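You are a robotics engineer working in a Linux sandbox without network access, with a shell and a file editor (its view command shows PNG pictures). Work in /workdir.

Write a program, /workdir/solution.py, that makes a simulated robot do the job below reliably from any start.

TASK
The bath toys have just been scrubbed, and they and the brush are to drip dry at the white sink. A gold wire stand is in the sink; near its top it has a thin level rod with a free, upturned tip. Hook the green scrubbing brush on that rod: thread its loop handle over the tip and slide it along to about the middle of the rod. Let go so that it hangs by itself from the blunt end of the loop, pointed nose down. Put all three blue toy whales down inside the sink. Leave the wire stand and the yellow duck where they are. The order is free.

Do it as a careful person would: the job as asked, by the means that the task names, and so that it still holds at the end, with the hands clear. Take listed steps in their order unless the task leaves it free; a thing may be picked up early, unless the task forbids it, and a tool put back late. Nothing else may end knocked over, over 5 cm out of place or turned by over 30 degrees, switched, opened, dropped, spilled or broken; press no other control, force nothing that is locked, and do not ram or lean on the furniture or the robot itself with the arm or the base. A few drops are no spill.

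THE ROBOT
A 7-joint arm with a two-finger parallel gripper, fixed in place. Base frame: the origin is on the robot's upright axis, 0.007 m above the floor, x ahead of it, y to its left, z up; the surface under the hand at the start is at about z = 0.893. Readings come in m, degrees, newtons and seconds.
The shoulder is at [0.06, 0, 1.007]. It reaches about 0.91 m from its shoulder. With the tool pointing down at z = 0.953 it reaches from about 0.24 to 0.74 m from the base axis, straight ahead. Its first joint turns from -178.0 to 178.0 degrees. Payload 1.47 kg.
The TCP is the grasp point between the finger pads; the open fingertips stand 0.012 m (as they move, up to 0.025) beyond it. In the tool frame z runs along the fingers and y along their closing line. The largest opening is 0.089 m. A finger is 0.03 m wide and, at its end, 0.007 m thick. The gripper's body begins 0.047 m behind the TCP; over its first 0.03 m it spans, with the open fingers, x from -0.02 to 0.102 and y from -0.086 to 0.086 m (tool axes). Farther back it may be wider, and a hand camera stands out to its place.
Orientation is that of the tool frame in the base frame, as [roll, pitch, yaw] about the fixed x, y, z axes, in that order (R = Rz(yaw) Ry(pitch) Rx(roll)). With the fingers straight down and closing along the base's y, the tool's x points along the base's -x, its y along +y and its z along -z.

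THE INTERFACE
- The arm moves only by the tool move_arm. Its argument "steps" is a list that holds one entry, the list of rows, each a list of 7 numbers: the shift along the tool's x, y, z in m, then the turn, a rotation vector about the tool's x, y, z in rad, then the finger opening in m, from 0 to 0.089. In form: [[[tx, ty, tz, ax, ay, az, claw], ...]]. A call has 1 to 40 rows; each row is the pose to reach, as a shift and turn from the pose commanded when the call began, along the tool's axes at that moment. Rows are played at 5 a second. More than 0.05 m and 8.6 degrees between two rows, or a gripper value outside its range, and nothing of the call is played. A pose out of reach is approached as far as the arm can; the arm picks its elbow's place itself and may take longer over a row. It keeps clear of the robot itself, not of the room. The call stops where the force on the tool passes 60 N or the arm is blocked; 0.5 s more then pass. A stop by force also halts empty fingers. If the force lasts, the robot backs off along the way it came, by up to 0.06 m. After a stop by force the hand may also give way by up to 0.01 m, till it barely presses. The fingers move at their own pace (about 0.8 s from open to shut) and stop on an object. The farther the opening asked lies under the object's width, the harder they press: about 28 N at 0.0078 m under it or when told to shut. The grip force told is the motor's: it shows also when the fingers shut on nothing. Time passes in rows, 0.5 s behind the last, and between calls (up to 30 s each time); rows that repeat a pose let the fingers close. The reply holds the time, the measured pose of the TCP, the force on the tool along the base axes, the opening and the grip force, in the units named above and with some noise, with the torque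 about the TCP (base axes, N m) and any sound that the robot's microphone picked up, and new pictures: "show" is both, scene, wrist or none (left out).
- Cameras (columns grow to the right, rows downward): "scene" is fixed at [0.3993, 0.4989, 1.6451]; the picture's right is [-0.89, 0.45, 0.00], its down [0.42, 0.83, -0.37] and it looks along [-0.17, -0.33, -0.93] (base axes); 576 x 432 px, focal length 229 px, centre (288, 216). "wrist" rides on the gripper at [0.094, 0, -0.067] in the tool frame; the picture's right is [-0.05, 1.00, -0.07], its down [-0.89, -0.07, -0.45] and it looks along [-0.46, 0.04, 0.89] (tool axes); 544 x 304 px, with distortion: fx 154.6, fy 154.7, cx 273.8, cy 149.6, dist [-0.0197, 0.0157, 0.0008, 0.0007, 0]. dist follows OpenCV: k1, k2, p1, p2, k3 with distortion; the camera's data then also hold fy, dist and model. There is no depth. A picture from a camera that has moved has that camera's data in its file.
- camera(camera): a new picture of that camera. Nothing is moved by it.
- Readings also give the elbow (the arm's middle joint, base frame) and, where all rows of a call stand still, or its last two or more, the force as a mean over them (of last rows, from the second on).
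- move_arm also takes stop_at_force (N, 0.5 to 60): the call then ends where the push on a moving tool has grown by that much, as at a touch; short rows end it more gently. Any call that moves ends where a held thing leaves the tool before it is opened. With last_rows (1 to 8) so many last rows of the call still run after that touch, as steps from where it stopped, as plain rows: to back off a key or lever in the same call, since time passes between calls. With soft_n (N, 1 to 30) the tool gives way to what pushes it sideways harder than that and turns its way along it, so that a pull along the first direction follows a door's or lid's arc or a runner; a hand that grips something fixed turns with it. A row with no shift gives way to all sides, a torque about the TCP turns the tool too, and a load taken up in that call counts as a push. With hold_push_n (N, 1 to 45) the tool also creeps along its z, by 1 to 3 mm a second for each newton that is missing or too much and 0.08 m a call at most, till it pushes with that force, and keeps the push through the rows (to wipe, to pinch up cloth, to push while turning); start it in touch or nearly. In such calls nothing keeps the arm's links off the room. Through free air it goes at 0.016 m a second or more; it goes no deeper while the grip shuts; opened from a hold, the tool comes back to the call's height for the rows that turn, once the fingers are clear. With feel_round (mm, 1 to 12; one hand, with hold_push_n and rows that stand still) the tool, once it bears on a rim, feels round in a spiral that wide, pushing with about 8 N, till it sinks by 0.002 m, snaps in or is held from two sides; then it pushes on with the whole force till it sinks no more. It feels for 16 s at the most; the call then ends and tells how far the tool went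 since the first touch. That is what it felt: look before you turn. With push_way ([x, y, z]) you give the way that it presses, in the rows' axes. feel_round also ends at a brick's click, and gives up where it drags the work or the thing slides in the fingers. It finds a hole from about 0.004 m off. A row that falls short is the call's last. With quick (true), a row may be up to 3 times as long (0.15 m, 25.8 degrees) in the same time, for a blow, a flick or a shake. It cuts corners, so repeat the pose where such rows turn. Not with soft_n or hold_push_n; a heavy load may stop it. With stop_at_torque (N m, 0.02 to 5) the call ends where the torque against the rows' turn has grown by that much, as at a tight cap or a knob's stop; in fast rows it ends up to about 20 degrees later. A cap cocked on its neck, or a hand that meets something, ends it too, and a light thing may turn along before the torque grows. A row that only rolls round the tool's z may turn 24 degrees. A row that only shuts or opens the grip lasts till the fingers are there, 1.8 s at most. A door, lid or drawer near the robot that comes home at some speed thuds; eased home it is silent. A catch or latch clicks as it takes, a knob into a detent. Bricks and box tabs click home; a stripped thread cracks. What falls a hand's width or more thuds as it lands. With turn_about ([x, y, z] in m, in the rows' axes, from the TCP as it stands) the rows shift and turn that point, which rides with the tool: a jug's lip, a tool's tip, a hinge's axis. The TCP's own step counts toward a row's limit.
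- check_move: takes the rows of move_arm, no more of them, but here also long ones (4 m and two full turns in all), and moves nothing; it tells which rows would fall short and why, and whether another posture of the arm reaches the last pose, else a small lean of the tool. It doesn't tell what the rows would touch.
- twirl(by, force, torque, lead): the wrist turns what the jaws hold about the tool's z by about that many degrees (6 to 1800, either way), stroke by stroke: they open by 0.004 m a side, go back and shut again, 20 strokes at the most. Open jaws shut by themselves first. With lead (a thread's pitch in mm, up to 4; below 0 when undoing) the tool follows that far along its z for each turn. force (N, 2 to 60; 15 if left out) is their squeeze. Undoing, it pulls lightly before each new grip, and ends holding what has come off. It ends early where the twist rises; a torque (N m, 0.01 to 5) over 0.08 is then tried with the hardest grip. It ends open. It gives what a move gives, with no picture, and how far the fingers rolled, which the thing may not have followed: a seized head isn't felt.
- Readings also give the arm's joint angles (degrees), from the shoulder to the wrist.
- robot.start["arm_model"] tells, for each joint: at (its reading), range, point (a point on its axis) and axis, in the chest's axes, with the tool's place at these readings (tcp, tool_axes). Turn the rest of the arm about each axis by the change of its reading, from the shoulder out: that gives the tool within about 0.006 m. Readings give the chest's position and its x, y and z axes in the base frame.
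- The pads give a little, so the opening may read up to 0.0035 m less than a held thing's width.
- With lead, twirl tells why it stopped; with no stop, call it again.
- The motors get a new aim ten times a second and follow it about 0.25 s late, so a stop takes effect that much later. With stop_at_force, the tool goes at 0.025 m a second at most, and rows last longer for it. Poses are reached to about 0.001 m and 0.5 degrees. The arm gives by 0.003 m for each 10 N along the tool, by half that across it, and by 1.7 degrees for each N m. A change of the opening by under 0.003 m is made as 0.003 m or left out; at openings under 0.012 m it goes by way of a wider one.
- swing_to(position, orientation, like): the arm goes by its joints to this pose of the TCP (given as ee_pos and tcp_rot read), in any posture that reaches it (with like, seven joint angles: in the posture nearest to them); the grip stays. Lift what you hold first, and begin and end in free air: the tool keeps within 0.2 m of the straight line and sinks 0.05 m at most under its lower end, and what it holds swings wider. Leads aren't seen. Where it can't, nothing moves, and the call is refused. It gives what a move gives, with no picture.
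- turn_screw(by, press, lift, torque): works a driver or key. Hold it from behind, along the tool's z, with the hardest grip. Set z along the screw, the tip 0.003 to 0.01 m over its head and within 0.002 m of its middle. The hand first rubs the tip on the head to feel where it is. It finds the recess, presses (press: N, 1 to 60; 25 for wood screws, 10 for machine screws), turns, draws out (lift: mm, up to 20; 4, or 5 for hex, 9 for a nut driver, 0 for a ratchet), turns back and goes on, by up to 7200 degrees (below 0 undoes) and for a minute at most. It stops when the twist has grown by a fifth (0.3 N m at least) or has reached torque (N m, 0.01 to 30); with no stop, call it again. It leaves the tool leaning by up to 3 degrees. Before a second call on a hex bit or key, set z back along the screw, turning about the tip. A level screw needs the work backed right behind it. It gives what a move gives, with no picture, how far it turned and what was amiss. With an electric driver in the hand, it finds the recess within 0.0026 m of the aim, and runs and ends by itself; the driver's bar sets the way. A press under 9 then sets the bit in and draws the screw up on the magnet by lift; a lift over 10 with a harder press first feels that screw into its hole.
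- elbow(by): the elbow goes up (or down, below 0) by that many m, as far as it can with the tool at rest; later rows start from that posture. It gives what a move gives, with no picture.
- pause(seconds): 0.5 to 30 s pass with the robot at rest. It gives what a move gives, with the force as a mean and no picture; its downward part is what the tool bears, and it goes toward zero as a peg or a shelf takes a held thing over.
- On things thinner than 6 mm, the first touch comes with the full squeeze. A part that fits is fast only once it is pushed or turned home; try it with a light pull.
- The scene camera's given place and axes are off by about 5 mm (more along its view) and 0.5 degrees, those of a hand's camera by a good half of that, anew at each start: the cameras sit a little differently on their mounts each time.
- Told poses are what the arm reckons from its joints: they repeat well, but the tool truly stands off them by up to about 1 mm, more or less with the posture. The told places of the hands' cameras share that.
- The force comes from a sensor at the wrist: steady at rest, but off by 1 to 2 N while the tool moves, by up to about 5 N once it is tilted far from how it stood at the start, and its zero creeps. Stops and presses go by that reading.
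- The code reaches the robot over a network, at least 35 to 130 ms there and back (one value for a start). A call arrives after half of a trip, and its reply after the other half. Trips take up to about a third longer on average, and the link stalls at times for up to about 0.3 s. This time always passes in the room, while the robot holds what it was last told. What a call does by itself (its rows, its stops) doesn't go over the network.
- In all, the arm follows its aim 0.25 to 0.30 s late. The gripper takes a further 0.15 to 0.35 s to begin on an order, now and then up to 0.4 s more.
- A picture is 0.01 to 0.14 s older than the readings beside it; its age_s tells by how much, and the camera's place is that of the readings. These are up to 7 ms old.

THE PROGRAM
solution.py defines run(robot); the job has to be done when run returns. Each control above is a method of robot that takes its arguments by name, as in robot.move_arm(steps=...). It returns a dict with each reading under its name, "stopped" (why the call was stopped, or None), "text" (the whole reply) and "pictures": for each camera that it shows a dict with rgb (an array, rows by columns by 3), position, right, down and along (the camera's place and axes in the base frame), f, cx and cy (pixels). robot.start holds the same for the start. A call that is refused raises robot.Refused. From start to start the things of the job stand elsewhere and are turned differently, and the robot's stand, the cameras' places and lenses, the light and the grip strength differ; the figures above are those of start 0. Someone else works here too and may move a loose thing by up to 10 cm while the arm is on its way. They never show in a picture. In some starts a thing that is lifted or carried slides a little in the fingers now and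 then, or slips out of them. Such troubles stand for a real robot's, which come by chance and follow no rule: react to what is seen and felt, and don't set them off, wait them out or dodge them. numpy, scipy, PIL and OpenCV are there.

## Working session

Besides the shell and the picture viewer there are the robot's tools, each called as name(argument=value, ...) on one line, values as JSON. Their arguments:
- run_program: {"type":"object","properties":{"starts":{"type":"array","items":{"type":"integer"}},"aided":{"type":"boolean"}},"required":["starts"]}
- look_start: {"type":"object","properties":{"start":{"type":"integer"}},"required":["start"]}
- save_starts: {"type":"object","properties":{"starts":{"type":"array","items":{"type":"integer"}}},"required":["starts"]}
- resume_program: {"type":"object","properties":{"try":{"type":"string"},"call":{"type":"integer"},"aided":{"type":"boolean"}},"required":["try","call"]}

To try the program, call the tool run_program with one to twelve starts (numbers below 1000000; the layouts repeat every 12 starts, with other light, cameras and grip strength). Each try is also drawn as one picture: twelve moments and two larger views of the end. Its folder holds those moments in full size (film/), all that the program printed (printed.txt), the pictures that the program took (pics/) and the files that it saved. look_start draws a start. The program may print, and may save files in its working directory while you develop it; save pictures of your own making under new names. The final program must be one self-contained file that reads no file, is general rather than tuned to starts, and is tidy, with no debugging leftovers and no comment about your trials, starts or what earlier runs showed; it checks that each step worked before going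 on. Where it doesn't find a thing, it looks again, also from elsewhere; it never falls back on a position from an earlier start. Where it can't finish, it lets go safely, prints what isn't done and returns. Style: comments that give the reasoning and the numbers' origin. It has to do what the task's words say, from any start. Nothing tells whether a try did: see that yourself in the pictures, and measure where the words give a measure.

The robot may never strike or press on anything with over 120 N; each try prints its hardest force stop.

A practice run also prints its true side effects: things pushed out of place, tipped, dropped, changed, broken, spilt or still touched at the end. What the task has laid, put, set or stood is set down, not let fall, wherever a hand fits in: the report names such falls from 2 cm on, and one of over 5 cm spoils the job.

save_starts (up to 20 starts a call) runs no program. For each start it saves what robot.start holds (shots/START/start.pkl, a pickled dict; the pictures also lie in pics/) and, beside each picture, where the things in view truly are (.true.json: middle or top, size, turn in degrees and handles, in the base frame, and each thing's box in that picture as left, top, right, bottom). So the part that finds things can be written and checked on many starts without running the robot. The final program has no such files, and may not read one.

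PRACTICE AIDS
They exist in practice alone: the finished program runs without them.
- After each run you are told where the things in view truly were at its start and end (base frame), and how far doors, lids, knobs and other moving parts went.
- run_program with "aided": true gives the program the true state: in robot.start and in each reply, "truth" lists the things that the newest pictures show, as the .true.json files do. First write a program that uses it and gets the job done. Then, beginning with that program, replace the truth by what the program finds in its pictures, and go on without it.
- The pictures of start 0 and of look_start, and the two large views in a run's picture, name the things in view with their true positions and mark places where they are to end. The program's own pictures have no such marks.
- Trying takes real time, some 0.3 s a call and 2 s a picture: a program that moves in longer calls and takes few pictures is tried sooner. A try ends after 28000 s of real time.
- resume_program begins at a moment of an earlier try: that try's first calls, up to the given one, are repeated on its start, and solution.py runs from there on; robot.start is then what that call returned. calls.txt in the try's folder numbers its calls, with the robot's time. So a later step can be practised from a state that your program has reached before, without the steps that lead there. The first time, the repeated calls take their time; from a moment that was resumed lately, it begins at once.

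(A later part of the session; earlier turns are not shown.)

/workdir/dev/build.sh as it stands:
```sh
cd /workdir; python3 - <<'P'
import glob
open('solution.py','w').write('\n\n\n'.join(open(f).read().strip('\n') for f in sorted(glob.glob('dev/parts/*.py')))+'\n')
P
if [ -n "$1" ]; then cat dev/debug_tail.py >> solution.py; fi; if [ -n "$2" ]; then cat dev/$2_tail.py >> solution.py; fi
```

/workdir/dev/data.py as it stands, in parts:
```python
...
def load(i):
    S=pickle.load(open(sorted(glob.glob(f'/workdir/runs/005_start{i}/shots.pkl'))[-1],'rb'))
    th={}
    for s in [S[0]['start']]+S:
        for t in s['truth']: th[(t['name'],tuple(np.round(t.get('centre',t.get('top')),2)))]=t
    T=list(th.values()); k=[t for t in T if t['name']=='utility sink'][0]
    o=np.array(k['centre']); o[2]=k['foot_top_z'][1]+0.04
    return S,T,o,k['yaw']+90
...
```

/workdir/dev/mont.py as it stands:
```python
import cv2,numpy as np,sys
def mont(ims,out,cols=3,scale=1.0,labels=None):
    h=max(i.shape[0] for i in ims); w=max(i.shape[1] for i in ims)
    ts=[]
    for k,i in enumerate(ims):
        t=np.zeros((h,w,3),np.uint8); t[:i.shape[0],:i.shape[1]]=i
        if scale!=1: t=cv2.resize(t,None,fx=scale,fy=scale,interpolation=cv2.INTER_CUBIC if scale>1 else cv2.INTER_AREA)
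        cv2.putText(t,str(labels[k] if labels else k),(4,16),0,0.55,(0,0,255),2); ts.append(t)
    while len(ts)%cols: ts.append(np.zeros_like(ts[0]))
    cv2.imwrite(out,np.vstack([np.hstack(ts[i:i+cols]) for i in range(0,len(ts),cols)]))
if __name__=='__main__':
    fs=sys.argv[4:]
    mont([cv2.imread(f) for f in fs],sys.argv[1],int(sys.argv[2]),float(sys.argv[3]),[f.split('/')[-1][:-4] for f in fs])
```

save_starts(starts=[280,281,282,283,284,285,286,287,288,289,290,291,292,293,294,295,296,297,298,299])

```text
shots/280: start.pkl, pics/000_scene.true.json, pics/000_wrist.true.json
shots/281: start.pkl, pics/000_scene.true.json, pics/000_wrist.true.json
shots/282: start.pkl, pics/000_scene.true.json, pics/000_wrist.true.json
shots/283: start.pkl, pics/000_scene.true.json, pics/000_wrist.true.json
shots/284: start.pkl, pics/000_scene.true.json, pics/000_wrist.true.json
shots/285: start.pkl, pics/000_scene.true.json, pics/000_wrist.true.json
shots/286: start.pkl, pics/000_scene.true.json, pics/000_wrist.true.json
shots/287: start.pkl, pics/000_scene.true.json, pics/000_wrist.true.json
shots/288: start.pkl, pics/000_scene.true.json, pics/000_wrist.true.json
shots/289: start.pkl, pics/000_scene.true.json, pics/000_wrist.true.json
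shots/290: start.pkl, pics/000_scene.true.json, pics/000_wrist.true.json
shots/291: start.pkl, pics/000_scene.true.json, pics/000_wrist.true.json
shots/292: start.pkl, pics/000_scene.true.json, pics/000_wrist.true.json
shots/293: start.pkl, pics/000_scene.true.json, pics/000_wrist.true.json
shots/294: start.pkl, pics/000_scene.true.json, pics/000_wrist.true.json
shots/295: start.pkl, pics/000_scene.true.json, pics/000_wrist.true.json
shots/296: start.pkl, pics/000_scene.true.json, pics/000_wrist.true.json
shots/297: start.pkl, pics/000_scene.true.json, pics/000_wrist.true.json
shots/298: start.pkl, pics/000_scene.true.json, pics/000_wrist.true.json
shots/299: start.pkl, pics/000_scene.true.json, pics/000_wrist.true.json
```

```bash
cd /workdir; cat > dev/t_light.py <<'E'
import sys;sys.path[:0]=['dev']
import pickle,glob,numpy as np,cv2
from mont import mont
D={}
for f in glob.glob('shots/*/start.pkl'):
    n=int(f.split('/')[1]);im=pickle.load(open(f,'rb'))['pictures']['wrist']['rgb'];L=np.log(im[:190].astype(np.float32)+10);m=np.median(L.mean(2));t=np.median(L-L.mean(2,keepdims=True),axis=(0,1))
    g=L.mean(2);hf=g-cv2.GaussianBlur(g,(0,0),.8);lf=cv2.GaussianBlur(g,(0,0),2)-cv2.GaussianBlur(g,(0,0),4)
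    D[n]=(im,np.array([m,t[0]-t[2],t[1],np.log(np.percentile(abs(hf),99.5)/np.percentile(abs(lf),99.5)),np.log(np.percentile(abs(hf),40)+1e-3)]))
N=sorted(D);X=np.array([D[n][1]-np.median([D[k][1] for k in N if k%12==n%12],axis=0) for n in N]);Z=X/X.std(0);print(X.std(0).round(3),'153',Z[N.index(153)].round(1))
pick=[]
for name,s in dict(bright=Z[:,0],dark=-Z[:,0],warm=Z[:,1],cold=-Z[:,1],green=Z[:,2],magenta=-Z[:,2],blur=-Z[:,3],grain=Z[:,4],brightwarm=Z[:,0]+Z[:,1],brightcold=Z[:,0]-Z[:,1],brightgreen=Z[:,0]+Z[:,2],brightmag=Z[:,0]-Z[:,2]).items():
    i=[i for i in np.argsort(-s) if N[i]>200 and N[i] not in pick][0];pick.append(N[i]);print(name,N[i],N[i]%12,Z[i].round(1))
print(pick);mont([D[n][0][:,:,::-1] for n in pick],'v/m.png',4,.6,pick)
E
python3 dev/t_light.py
```

```text
[0.138 0.074 0.023 0.316 0.239] 153 [ 0.1  1.5 -0.3  0.9 -0.5]
bright 257 5 [ 2.1  1.2 -1.2 -0.2  0.7]
dark 263 11 [-3.6 -1.3  1.6  0.6  0.8]
warm 214 10 [ 0.   3.2  2.6  1.3 -0.2]
cold 242 2 [-0.2 -2.4  1.4 -1.1 -1.5]
green 234 6 [ 1.2 -0.7  2.7  1.8 -0.5]
magenta 296 8 [-1.3  0.3 -2.1  0.5  1.3]
blur 212 8 [-1.2 -1.4 -1.  -2.1 -1. ]
grain 246 6 [-2.5  1.9 -0.8  0.3  2.8]
brightwarm 299 11 [ 1.   2.  -2.   0.  -2.5]
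brightcold 266 2 [ 1.4 -2.  -0.5 -0.  -2.2]
brightgreen 252 0 [0.5 0.9 2.2 1.8 1.8]
brightmag 203 11 [ 1.2  0.3 -2.  -0.5 -0.2]
[257, 263, 214, 242, 234, 296, 212, 246, 299, 266, 252, 203]
```

View /workdir/v/m.png

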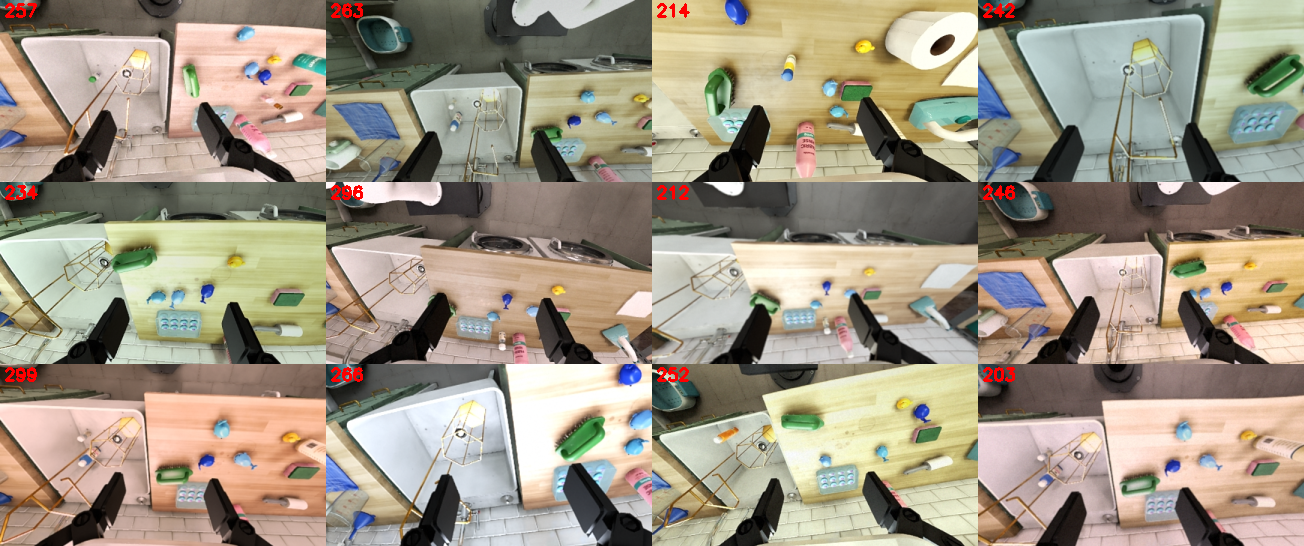

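```bash
cd /workdir && sh dev/build.sh; awk 'length>120{print FILENAME":"FNR}' solution.py; python3 -c "import solution"; cp solution.py dev/solution_042.py; rm -rf dev/parts_042; cp -r dev/parts dev/parts_042
```

```text
(no output)
```

run_program(starts=[257,263,214,242,234,296,212,246,299,266,252,203])

```text
start 257: the program ran to its end; ended at 252 s after 159 calls; force stops 0; side effects: none; picture: runs/047_start257/film.png
truly, at the start (base frame, m): scrubbing brush middle [0.515, 0.052, 0.94], turned 15.0 degrees; roll stand arm top [0.517, -0.186, 1.083], turned -105.0 degrees; toy whale middle [0.517, 0.391, 0.921], turned -95.0 degrees; utility sink middle [0.64, -0.326, 0.428], turned -94.0 degrees; toy whale middle [0.48, 0.312, 0.921], turned -101.0 degrees; toy whale middle [0.339, 0.228, 0.921], turned -168.0 degrees
truly, at the end (base frame, m): scrubbing brush middle [0.521, -0.181, 1.028], turned 75.0 degrees; roll stand arm top [0.517, -0.186, 1.083], turned -105.0 degrees; toy whale middle [0.599, -0.401, 0.571], turned 144.0 degrees; utility sink middle [0.64, -0.326, 0.428], turned -94.0 degrees; toy whale middle [0.448, -0.46, 0.571], turned 131.0 degrees; toy whale middle [0.518, -0.403, 0.571], turned -102.0 degrees; tap spout middle [0.802, -0.336, 1.128], turned to 0.0 degrees (shut 0.0, open 60.0)
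truly, parts that move: tap spout turns from 0 (shut) to 60 (open) degrees: 0 at the start, 0 to 0 on the way, 0 at the end; hot tap turns from 0 (shut) to 85 (open) degrees: 0 at the start, 0 to 0 on the way, 0 at the end; cold tap turns from 0 (shut) to 85 (open) degrees: -0 at the start, -0 to -0 on the way, -0 at the end; saline bottle flip lid turns from 0 (shut) to 150 (open) degrees: -0 at the start, -0 to -0 on the way, -0 at the end
The brush hangs on the rod and the whales are in the sink.

start 263: the program ran to its end; ended at 455 s after 306 calls; force stops 0; side effects: none; picture: runs/047_start263/film.png
truly, at the start (base frame, m): scrubbing brush middle [0.616, 0.127, 0.948], turned 100.0 degrees; roll stand arm top [0.568, -0.148, 1.09], turned -81.0 degrees; toy whale middle [0.547, 0.25, 0.931], turned -155.0 degrees; utility sink middle [0.697, -0.275, 0.436], turned -88.0 degrees; toy whale middle [0.529, 0.4, 0.931], turned -21.0 degrees; toy whale middle [0.406, 0.267, 0.931], turned 123.0 degrees; shower gel bottle flip lid middle [0.458, 0.11, 1.093], turned to -0.0 degrees (shut 0.0, open 150.0); shower gel bottle middle [0.458, 0.11, 0.998], turned -153.0 degrees
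truly, at the end (base frame, m): scrubbing brush middle [0.567, -0.141, 1.036], turned 98.0 degrees; roll stand arm top [0.568, -0.148, 1.09], turned -81.0 degrees; toy whale middle [0.55, -0.35, 0.581], turned -55.0 degrees; utility sink middle [0.697, -0.275, 0.436], turned -88.0 degrees; toy whale middle [0.534, -0.449, 0.581], turned 118.0 degrees; toy whale middle [0.606, -0.391, 0.581], turned -36.0 degrees; tap spout middle [0.86, -0.269, 1.136], turned to 0.0 degrees (shut 0.0, open 60.0); measuring jug middle [0.701, -0.725, 0.98], turned -148.0 degrees
truly, parts that move: shower gel bottle flip lid turns from 0 (shut) to 150 (open) degrees: -0 at the start, -0 to -0 on the way, -0 at the end; self tan bottle flip lid turns from 0 (shut) to 150 (open) degrees: -0 at the start, -0 to -0 on the way, -0 at the end; tap spout turns from 0 (shut) to 60 (open) degrees: 0 at the start, 0 to 0 on the way, 0 at the end; serum bottle flip lid turns from 0 (shut) to 150 (open) degrees: -0 at the start, -0 to -0 on the way, -0 at the end; cold tap turns from 0 (shut) to 85 (open) degrees: -0 at the start, -0 to -0 on the way, -0 at the end; hot tap turns from 0 (shut) to 85 (open) degrees: 0 at the start, 0 to 0 on the way, 0 at the end
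Looking again: the brush has slipped out.
The brush hangs on the rod and the whales are in the sink.

start 214: the program ran to its end; ended at 332 s after 164 calls; force stops 0; side effects: none; picture: runs/047_start214/film.png
truly, at the start (base frame, m): scrubbing brush middle [0.539, -0.026, 0.937], turned 155.0 degrees; roll stand arm top [0.467, -0.403, 1.08], turned -103.0 degrees; toy whale middle [0.334, 0.102, 0.918], turned 91.0 degrees; utility sink middle [0.579, -0.549, 0.426], turned -96.0 degrees; toy whale middle [0.565, 0.318, 0.918], turned 78.0 degrees; toy whale middle [0.686, 0.355, 0.918], turned -2.0 degrees; sun lotion bottle flip lid middle [0.468, 0.204, 0.992], turned to -0.0 degrees (shut 0.0, open 150.0); sun lotion bottle middle [0.468, 0.204, 0.942], turned -9.0 degrees; rubber duck middle [0.441, 0.406, 0.915], turned 84.0 degrees; sink sponge middle [0.592, 0.405, 0.912]; toilet roll middle [0.42, 0.522, 0.945], turned -117.0 degrees; lid middle [0.789, 0.217, 1.108], turned -117.0 degrees; fabric rinse bottle middle [0.789, 0.217, 1.004], turned -117.0 degrees; laundry capsule middle [0.685, 0.043, 0.909], turned 83.0 degrees; laundry capsule middle [0.68, -0.002, 0.909], turned 79.0 degrees; laundry capsule middle [0.733, 0.038, 0.909], turned 80.0 degrees
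truly, at the end (base frame, m): scrubbing brush middle [0.468, -0.397, 1.025], turned 77.0 degrees; roll stand arm top [0.467, -0.403, 1.08], turned -103.0 degrees; toy whale middle [0.337, -0.652, 0.562], turned 54.0 degrees; utility sink middle [0.579, -0.549, 0.426], turned -96.0 degrees; toy whale middle [0.331, -0.572, 0.564], turned -46.0 degrees; toy whale middle [0.409, -0.662, 0.567], turned 126.0 degrees; tap spout middle [0.74, -0.567, 1.126], turned to 0.0 degrees (shut 0.0, open 60.0)
truly, parts that move: sun lotion bottle flip lid turns from 0 (shut) to 150 (open) degrees: -0 at the start, -0 to -0 on the way, -0 at the end; tap spout turns from 0 (shut) to 60 (open) degrees: 0 at the start, 0 to 0 on the way, 0 at the end; hand soap pump slides from 0 (shut) to 12 (open) mm: -0 at the start, -0 to -0 on the way, -0 at the end; hot tap turns from 0 (shut) to 85 (open) degrees: 0 at the start, 0 to 0 on the way, 0 at the end; washing machine soap drawer slides from 0 (shut) to 200 (open) mm: 0 at the start, 0 to 0 on the way, 0 at the end; washing machine program dial turns from 0 (shut) to 315 (open) degrees: -0 at the start, -0 to -0 on the way, -0 at the end; toilet gel bottle flip lid turns from 0 (shut) to 150 (open) degrees: -0 at the start, -0 to -0 on the way, -0 at the end
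The brush hangs on the rod and the whales are in the sink.

start 242: the program ran to its end; ended at 257 s after 163 calls; force stops 0; side effects: none; picture: runs/047_start242/film.png
truly, at the start (base frame, m): scrubbing brush middle [0.47, 0.209, 0.94], turned 138.0 degrees; roll stand arm top [0.5, -0.152, 1.082], turned -72.0 degrees; toy whale middle [0.296, 0.299, 0.923], turned 132.0 degrees; utility sink middle [0.644, -0.264, 0.428], turned -85.0 degrees; toy whale middle [0.427, 0.402, 0.923], turned 49.0 degrees; toy whale middle [0.529, 0.422, 0.923], turned 94.0 degrees; tap spout middle [0.806, -0.249, 1.128], turned to 0.0 degrees (shut 0.0, open 60.0)
truly, at the end (base frame, m): scrubbing brush middle [0.498, -0.147, 1.028], turned 107.0 degrees; roll stand arm top [0.5, -0.152, 1.082], turned -72.0 degrees; toy whale middle [0.568, -0.373, 0.573], turned -49.0 degrees; utility sink middle [0.644, -0.264, 0.428], turned -85.0 degrees; toy whale middle [0.487, -0.386, 0.573], turned -134.0 degrees; toy whale middle [0.688, -0.392, 0.573], turned -79.0 degrees; tap spout middle [0.806, -0.249, 1.128], turned to 0.0 degrees (shut 0.0, open 60.0); measuring jug middle [0.672, -0.713, 0.972], turned -145.0 degrees
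truly, parts that move: tap spout turns from 0 (shut) to 60 (open) degrees: 0 at the start, 0 to 0 on the way, 0 at the end; hand soap pump slides from 0 (shut) to 12 (open) mm: -0 at the start, -0 to -0 on the way, -0 at the end; hot tap turns from 0 (shut) to 85 (open) degrees: 0 at the start, 0 to 0 on the way, 0 at the end; cold tap turns from 0 (shut) to 85 (open) degrees: -0 at the start, -0 to -0 on the way, -0 at the end; second counter drawer slides from 0 (shut) to 390 (open) mm: 0 at the start, 0 to 0 on the way, 0 at the end
The brush hangs on the rod and the whales are in the sink.

start 234: the program ran to its end; ended at 244 s after 160 calls; force stops 0; side effects: none; picture: runs/047_start234/film.png
truly, at the start (base frame, m): scrubbing brush middle [0.426, 0.064, 0.951], turned -75.0 degrees; roll stand arm top [0.536, -0.178, 1.094], turned -76.0 degrees; toy whale middle [0.564, 0.324, 0.935], turned -116.0 degrees; utility sink middle [0.683, -0.313, 0.439], turned -90.0 degrees; toy whale middle [0.601, 0.21, 0.935], turned -123.0 degrees; toy whale middle [0.6, 0.127, 0.935], turned -177.0 degrees; rubber duck middle [0.435, 0.401, 0.931], turned 90.0 degrees
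truly, at the end (base frame, m): scrubbing brush middle [0.534, -0.173, 1.039], turned 104.0 degrees; toy whale middle [0.484, -0.462, 0.583], turned 152.0 degrees; utility sink middle [0.683, -0.313, 0.439], turned -90.0 degrees; toy whale middle [0.627, -0.403, 0.585], turned -46.0 degrees; toy whale middle [0.528, -0.388, 0.585], turned -93.0 degrees; tap spout middle [0.846, -0.311, 1.139], turned to 0.0 degrees (shut 0.0, open 60.0)
truly, parts that move: tap spout turns from 0 (shut) to 60 (open) degrees: 0 at the start, 0 to 0 on the way, 0 at the end; hot tap turns from 0 (shut) to 85 (open) degrees: 0 at the start, 0 to 0 on the way, 0 at the end; hand soap pump slides from 0 (shut) to 12 (open) mm: -0 at the start, -0 to -0 on the way, -0 at the end; cold tap turns from 0 (shut) to 85 (open) degrees: -0 at the start, -0 to -0 on the way, -0 at the end
The brush hangs on the rod and the whales are in the sink.

start 296: the program ran to its end; ended at 246 s after 160 calls; force stops 0; side effects: none; picture: runs/047_start296/film.png
truly, at the start (base frame, m): scrubbing brush middle [0.573, 0.051, 0.947], turned 38.0 degrees; roll stand arm top [0.478, -0.162, 1.089], turned -88.0 degrees; toy whale middle [0.514, 0.364, 0.929], turned -96.0 degrees; utility sink middle [0.608, -0.325, 0.435], turned -95.0 degrees; toy whale middle [0.578, 0.503, 0.929], turned 11.0 degrees; toy whale middle [0.634, 0.304, 0.929], turned 0.0 degrees
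truly, at the end (base frame, m): scrubbing brush middle [0.478, -0.157, 1.034], turned 91.0 degrees; toy whale middle [0.504, -0.42, 0.579], turned 151.0 degrees; utility sink middle [0.608, -0.325, 0.435], turned -95.0 degrees; toy whale middle [0.587, -0.477, 0.579], turned -75.0 degrees; toy whale middle [0.625, -0.393, 0.579], turned 43.0 degrees; tap spout middle [0.77, -0.34, 1.135], turned to 0.0 degrees (shut 0.0, open 60.0)
truly, parts that move: serum bottle flip lid turns from 0 (shut) to 150 (open) degrees: -0 at the start, -0 to -0 on the way, -0 at the end; tap spout turns from 0 (shut) to 60 (open) degrees: 0 at the start, 0 to 0 on the way, 0 at the end; hot tap turns from 0 (shut) to 85 (open) degrees: 0 at the start, 0 to 0 on the way, 0 at the end; cold tap turns from 0 (shut) to 85 (open) degrees: -0 at the start, -0 to -0 on the way, -0 at the end
The brush hangs on the rod and the whales are in the sink.

start 212: the program ran to its end; ended at 248 s after 162 calls; force stops 0; side effects: none; picture: runs/047_start212/film.png
truly, at the start (base frame, m): scrubbing brush middle [0.573, 0.051, 0.947], turned 38.0 degrees; roll stand arm top [0.478, -0.162, 1.089], turned -88.0 degrees; toy whale middle [0.514, 0.364, 0.929], turned -96.0 degrees; utility sink middle [0.608, -0.325, 0.435], turned -95.0 degrees; toy whale middle [0.578, 0.503, 0.929], turned 11.0 degrees; toy whale middle [0.634, 0.304, 0.929], turned 0.0 degrees
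truly, at the end (base frame, m): scrubbing brush middle [0.478, -0.157, 1.034], turned 92.0 degrees; toy whale middle [0.511, -0.45, 0.579], turned 96.0 degrees; utility sink middle [0.608, -0.325, 0.435], turned -95.0 degrees; toy whale middle [0.593, -0.41, 0.579], turned -95.0 degrees; toy whale middle [0.449, -0.389, 0.579], turned -92.0 degrees; tap spout middle [0.77, -0.34, 1.135], turned to 0.0 degrees (shut 0.0, open 60.0)
truly, parts that move: serum bottle flip lid turns from 0 (shut) to 150 (open) degrees: -0 at the start, -0 to -0 on the way, -0 at the end; tap spout turns from 0 (shut) to 60 (open) degrees: 0 at the start, 0 to 0 on the way, 0 at the end; hot tap turns from 0 (shut) to 85 (open) degrees: 0 at the start, 0 to 0 on the way, 0 at the end
The brush hangs on the rod and the whales are in the sink.

start 246: the program ran to its end; ended at 249 s after 160 calls; force stops 0; side effects: none; picture: runs/047_start246/film.png
truly, at the start (base frame, m): scrubbing brush middle [0.426, 0.064, 0.951], turned -75.0 degrees; roll stand arm top [0.536, -0.178, 1.094], turned -76.0 degrees; toy whale middle [0.564, 0.324, 0.935], turned -116.0 degrees; utility sink middle [0.683, -0.313, 0.439], turned -90.0 degrees; toy whale middle [0.601, 0.21, 0.935], turned -123.0 degrees; toy whale middle [0.6, 0.127, 0.935], turned -177.0 degrees
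truly, at the end (base frame, m): scrubbing brush middle [0.533, -0.172, 1.039], turned 104.0 degrees; roll stand arm top [0.536, -0.178, 1.094], turned -76.0 degrees; toy whale middle [0.559, -0.477, 0.585], turned -56.0 degrees; utility sink middle [0.683, -0.313, 0.439], turned -90.0 degrees; toy whale middle [0.5, -0.43, 0.585], turned 128.0 degrees; toy whale middle [0.583, -0.404, 0.585], turned 51.0 degrees; tap spout middle [0.846, -0.311, 1.139], turned to 0.0 degrees (shut 0.0, open 60.0); measuring jug middle [0.673, -0.762, 0.983], turned -150.0 degrees
truly, parts that move: tap spout turns from 0 (shut) to 60 (open) degrees: 0 at the start, 0 to 0 on the way, 0 at the end; hot tap turns from 0 (shut) to 85 (open) degrees: 0 at the start, 0 to 0 on the way, 0 at the end; cold tap turns from 0 (shut) to 85 (open) degrees: -0 at the start, -0 to -0 on the way, -0 at the end; second counter drawer slides from 0 (shut) to 390 (open) mm: 0 at the start, 0 to 0 on the way, 0 at the end
The brush hangs on the rod and the whales are in the sink.

start 299: the program ran to its end; ended at 302 s after 200 calls; force stops 0; side effects: none; picture: runs/047_start299/film.png
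truly, at the start (base frame, m): scrubbing brush middle [0.616, 0.127, 0.948], turned 100.0 degrees; roll stand arm top [0.568, -0.148, 1.09], turned -81.0 degrees; toy whale middle [0.547, 0.25, 0.931], turned -155.0 degrees; utility sink middle [0.697, -0.276, 0.436], turned -88.0 degrees; toy whale middle [0.529, 0.4, 0.931], turned -21.0 degrees; toy whale middle [0.406, 0.266, 0.931], turned 123.0 degrees; shower gel bottle flip lid middle [0.458, 0.11, 1.093], turned to -0.0 degrees (shut 0.0, open 150.0); shower gel bottle middle [0.458, 0.11, 0.998], turned -153.0 degrees
truly, at the end (base frame, m): scrubbing brush middle [0.567, -0.142, 1.036], turned 98.0 degrees; roll stand arm top [0.568, -0.148, 1.09], turned -81.0 degrees; toy whale middle [0.564, -0.376, 0.581], turned -56.0 degrees; utility sink middle [0.697, -0.276, 0.436], turned -88.0 degrees; toy whale middle [0.486, -0.314, 0.581], turned -132.0 degrees; toy whale middle [0.652, -0.385, 0.581], turned -153.0 degrees; tap spout middle [0.859, -0.269, 1.136], turned to 0.0 degrees (shut 0.0, open 60.0)
truly, parts that move: shower gel bottle flip lid turns from 0 (shut) to 150 (open) degrees: -0 at the start, -0 to -0 on the way, -0 at the end; self tan bottle flip lid turns from 0 (shut) to 150 (open) degrees: -0 at the start, -0 to -0 on the way, -0 at the end; serum bottle flip lid turns from 0 (shut) to 150 (open) degrees: -0 at the start, -0 to -0 on the way, -0 at the end; tap spout turns from 0 (shut) to 60 (open) degrees: 0 at the start, 0 to 0 on the way, 0 at the end; hot tap turns from 0 (shut) to 85 (open) degrees: 0 at the start, 0 to 0 on the way, 0 at the end; cold tap turns from 0 (shut) to 85 (open) degrees: -0 at the start, -0 to -0 on the way, -0 at the end
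Looking again: the brush is not where it was.
The brush hangs on the rod and the whales are in the sink.

start 266: the program ran to its end; ended at 255 s after 165 calls; force stops 0; side effects: none; picture: runs/047_start266/film.png
truly, at the start (base frame, m): scrubbing brush middle [0.47, 0.209, 0.94], turned 138.0 degrees; roll stand arm top [0.5, -0.152, 1.082], turned -72.0 degrees; toy whale middle [0.296, 0.299, 0.923], turned 132.0 degrees; utility sink middle [0.644, -0.264, 0.428], turned -85.0 degrees; toy whale middle [0.427, 0.402, 0.923], turned 49.0 degrees; toy whale middle [0.529, 0.422, 0.923], turned 94.0 degrees
truly, at the end (base frame, m): scrubbing brush middle [0.499, -0.146, 1.028], turned 107.0 degrees; roll stand arm top [0.5, -0.152, 1.082], turned -72.0 degrees; toy whale middle [0.562, -0.387, 0.573], turned 69.0 degrees; utility sink middle [0.644, -0.264, 0.428], turned -85.0 degrees; toy whale middle [0.654, -0.404, 0.573], turned -80.0 degrees; toy whale middle [0.491, -0.323, 0.573], turned -164.0 degrees; tap spout middle [0.806, -0.249, 1.128], turned to 0.0 degrees (shut 0.0, open 60.0)
truly, parts that move: tap spout turns from 0 (shut) to 60 (open) degrees: 0 at the start, 0 to 0 on the way, 0 at the end; hot tap turns from 0 (shut) to 85 (open) degrees: 0 at the start, 0 to 0 on the way, 0 at the end; cold tap turns from 0 (shut) to 85 (open) degrees: -0 at the start, -0 to -0 on the way, -0 at the end; second counter drawer slides from 0 (shut) to 390 (open) mm: 0 at the start, 0 to 0 on the way, 0 at the end; hand soap pump slides from 0 (shut) to 12 (open) mm: -0 at the start, -0 to -0 on the way, -0 at the end
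The brush hangs on the rod and the whales are in the sink.

start 252: the program ran to its end; ended at 244 s after 159 calls; force stops 0; side effects: none; picture: runs/047_start252/film.png
truly, at the start (base frame, m): scrubbing brush middle [0.359, 0.14, 0.935], turned 82.0 degrees; roll stand arm top [0.518, -0.125, 1.078], turned -86.0 degrees; toy whale middle [0.351, 0.616, 0.918], turned -67.0 degrees; utility sink middle [0.653, -0.251, 0.423], turned -83.0 degrees; toy whale middle [0.548, 0.222, 0.918], turned 127.0 degrees; toy whale middle [0.527, 0.497, 0.918], turned -70.0 degrees; shower gel bottle flip lid middle [0.274, 0.329, 1.08], turned to -0.0 degrees (shut 0.0, open 150.0); shower gel bottle middle [0.274, 0.329, 0.985], turned 128.0 degrees
truly, at the end (base frame, m): scrubbing brush middle [0.518, -0.119, 1.023], turned 94.0 degrees; roll stand arm top [0.518, -0.125, 1.078], turned -86.0 degrees; toy whale middle [0.529, -0.326, 0.568], turned -60.0 degrees; utility sink middle [0.653, -0.251, 0.423], turned -83.0 degrees; toy whale middle [0.598, -0.396, 0.568], turned 80.0 degrees; toy whale middle [0.691, -0.379, 0.568], turned -126.0 degrees; tap spout middle [0.815, -0.232, 1.123], turned to 0.0 degrees (shut 0.0, open 60.0)
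truly, parts that move: shower gel bottle flip lid turns from 0 (shut) to 150 (open) degrees: -0 at the start, -0 to -0 on the way, -0 at the end; tap spout turns from 0 (shut) to 60 (open) degrees: 0 at the start, 0 to 0 on the way, 0 at the end; hot tap turns from 0 (shut) to 85 (open) degrees: 0 at the start, 0 to 0 on the way, 0 at the end; cold tap turns from 0 (shut) to 85 (open) degrees: -0 at the start, -0 to -0 on the way, -0 at the end; hand soap pump slides from 0 (shut) to 12 (open) mm: -0 at the start, -0 to -0 on the way, -0 at the end
The brush hangs on the rod and the whales are in the sink.

start 203: the program ran to its end; ended at 250 s after 162 calls; force stops 0; side effects: none; picture: runs/047_start203/film.png
truly, at the start (base frame, m): scrubbing brush middle [0.616, 0.127, 0.948], turned 100.0 degrees; roll stand arm top [0.568, -0.148, 1.09], turned -81.0 degrees; toy whale middle [0.547, 0.25, 0.931], turned -155.0 degrees; utility sink middle [0.697, -0.275, 0.436], turned -88.0 degrees; toy whale middle [0.529, 0.4, 0.931], turned -21.0 degrees; toy whale middle [0.406, 0.267, 0.931], turned 123.0 degrees; shower gel bottle flip lid middle [0.458, 0.11, 1.093], turned to -0.0 degrees (shut 0.0, open 150.0); shower gel bottle middle [0.458, 0.11, 0.998], turned -153.0 degrees; laundry capsule middle [0.72, 0.188, 0.92], turned 85.0 degrees; laundry capsule middle [0.718, 0.235, 0.92], turned 87.0 degrees
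truly, at the end (base frame, m): scrubbing brush middle [0.567, -0.142, 1.036], turned 98.0 degrees; roll stand arm top [0.568, -0.148, 1.09], turned -81.0 degrees; toy whale middle [0.587, -0.408, 0.581], turned 145.0 degrees; utility sink middle [0.697, -0.275, 0.436], turned -88.0 degrees; toy whale middle [0.526, -0.364, 0.581], turned -81.0 degrees; toy whale middle [0.6, -0.322, 0.581], turned 35.0 degrees; tap spout middle [0.86, -0.269, 1.136], turned to 0.0 degrees (shut 0.0, open 60.0); measuring jug middle [0.701, -0.725, 0.98], turned -148.0 degrees
truly, parts that move: shower gel bottle flip lid turns from 0 (shut) to 150 (open) degrees: -0 at the start, -0 to -0 on the way, -0 at the end; self tan bottle flip lid turns from 0 (shut) to 150 (open) degrees: -0 at the start, -0 to -0 on the way, -0 at the end; tap spout turns from 0 (shut) to 60 (open) degrees: 0 at the start, 0 to 0 on the way, 0 at the end; serum bottle flip lid turns from 0 (shut) to 150 (open) degrees: -0 at the start, -0 to -0 on the way, -0 at the end; hot tap turns from 0 (shut) to 85 (open) degrees: 0 at the start, 0 to 0 on the way, 0 at the end; cold tap turns from 0 (shut) to 85 (open) degrees: -0 at the start, -0 to -0 on the way, -0 at the end
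The brush hangs on the rod and the whales are in the sink.
```

```bash
cd /workdir && cmp solution.py dev/solution_042.py && echo same && wc -l solution.py && ls runs | grep '^047' && ls runs/047_start263 && grep -nE "open\(|np\.load|pickle|imwrite|savez|truth|\.save\(" solution.py; grep -niE "start [0-9]|run [0-9]|trial|earlier run|debug" solution.py
```

```text
same
1602 solution.py
047_start203
047_start212
047_start214
047_start234
047_start242
047_start246
047_start252
047_start257
047_start263
047_start266
047_start296
047_start299
calls.txt
film
film.png
pics
printed.txt
solution.py
```

```bash
cd /workdir && for d in runs/047_start*; do echo "== $d"; tail -n 8 $d/printed.txt; done
```

```text
== runs/047_start203
The brush hangs on the rod and the whales are in the sink.
== runs/047_start212
The brush hangs on the rod and the whales are in the sink.
== runs/047_start214
The brush hangs on the rod and the whales are in the sink.
== runs/047_start234
The brush hangs on the rod and the whales are in the sink.
== runs/047_start242
The brush hangs on the rod and the whales are in the sink.
== runs/047_start246
The brush hangs on the rod and the whales are in the sink.
== runs/047_start252
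The brush hangs on the rod and the whales are in the sink.
== runs/047_start257
The brush hangs on the rod and the whales are in the sink.
== runs/047_start263
Looking again: the brush has slipped out.
The brush hangs on the rod and the whales are in the sink.
== runs/047_start266
The brush hangs on the rod and the whales are in the sink.
== runs/047_start296
The brush hangs on the rod and the whales are in the sink.
== runs/047_start299
Looking again: the brush is not where it was.
The brush hangs on the rod and the whales are in the sink.
```

View /workdir/runs/047_start263/film.png

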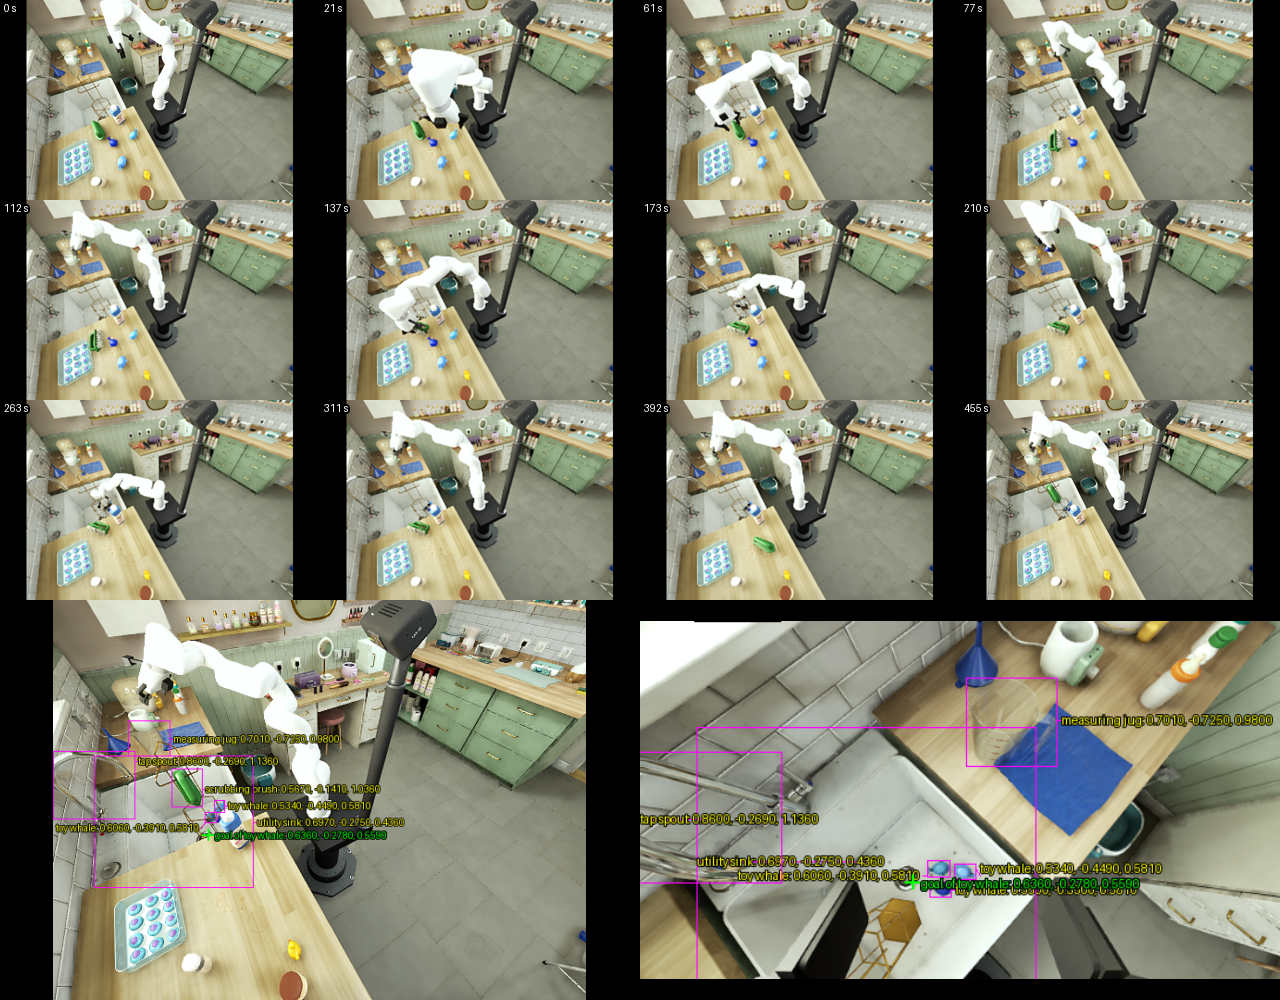

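View /workdir/runs/047_start299/film.png

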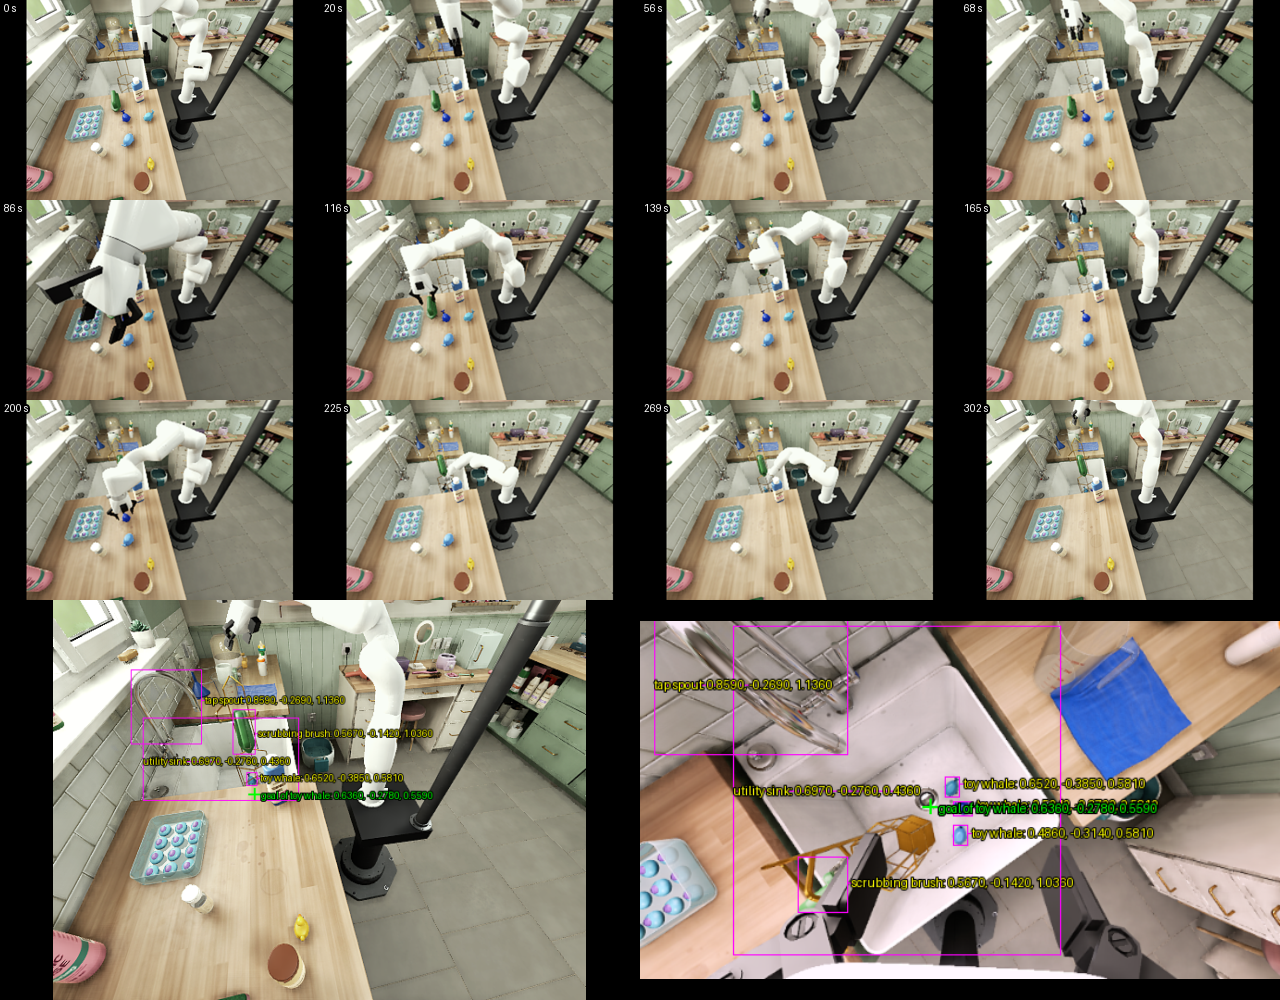

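```bash
cd /workdir && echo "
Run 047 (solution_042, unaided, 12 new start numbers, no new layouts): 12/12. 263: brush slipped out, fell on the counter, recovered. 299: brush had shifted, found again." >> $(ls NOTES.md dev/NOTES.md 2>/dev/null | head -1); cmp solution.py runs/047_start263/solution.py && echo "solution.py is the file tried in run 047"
```

```text
solution.py is the file tried in run 047
```

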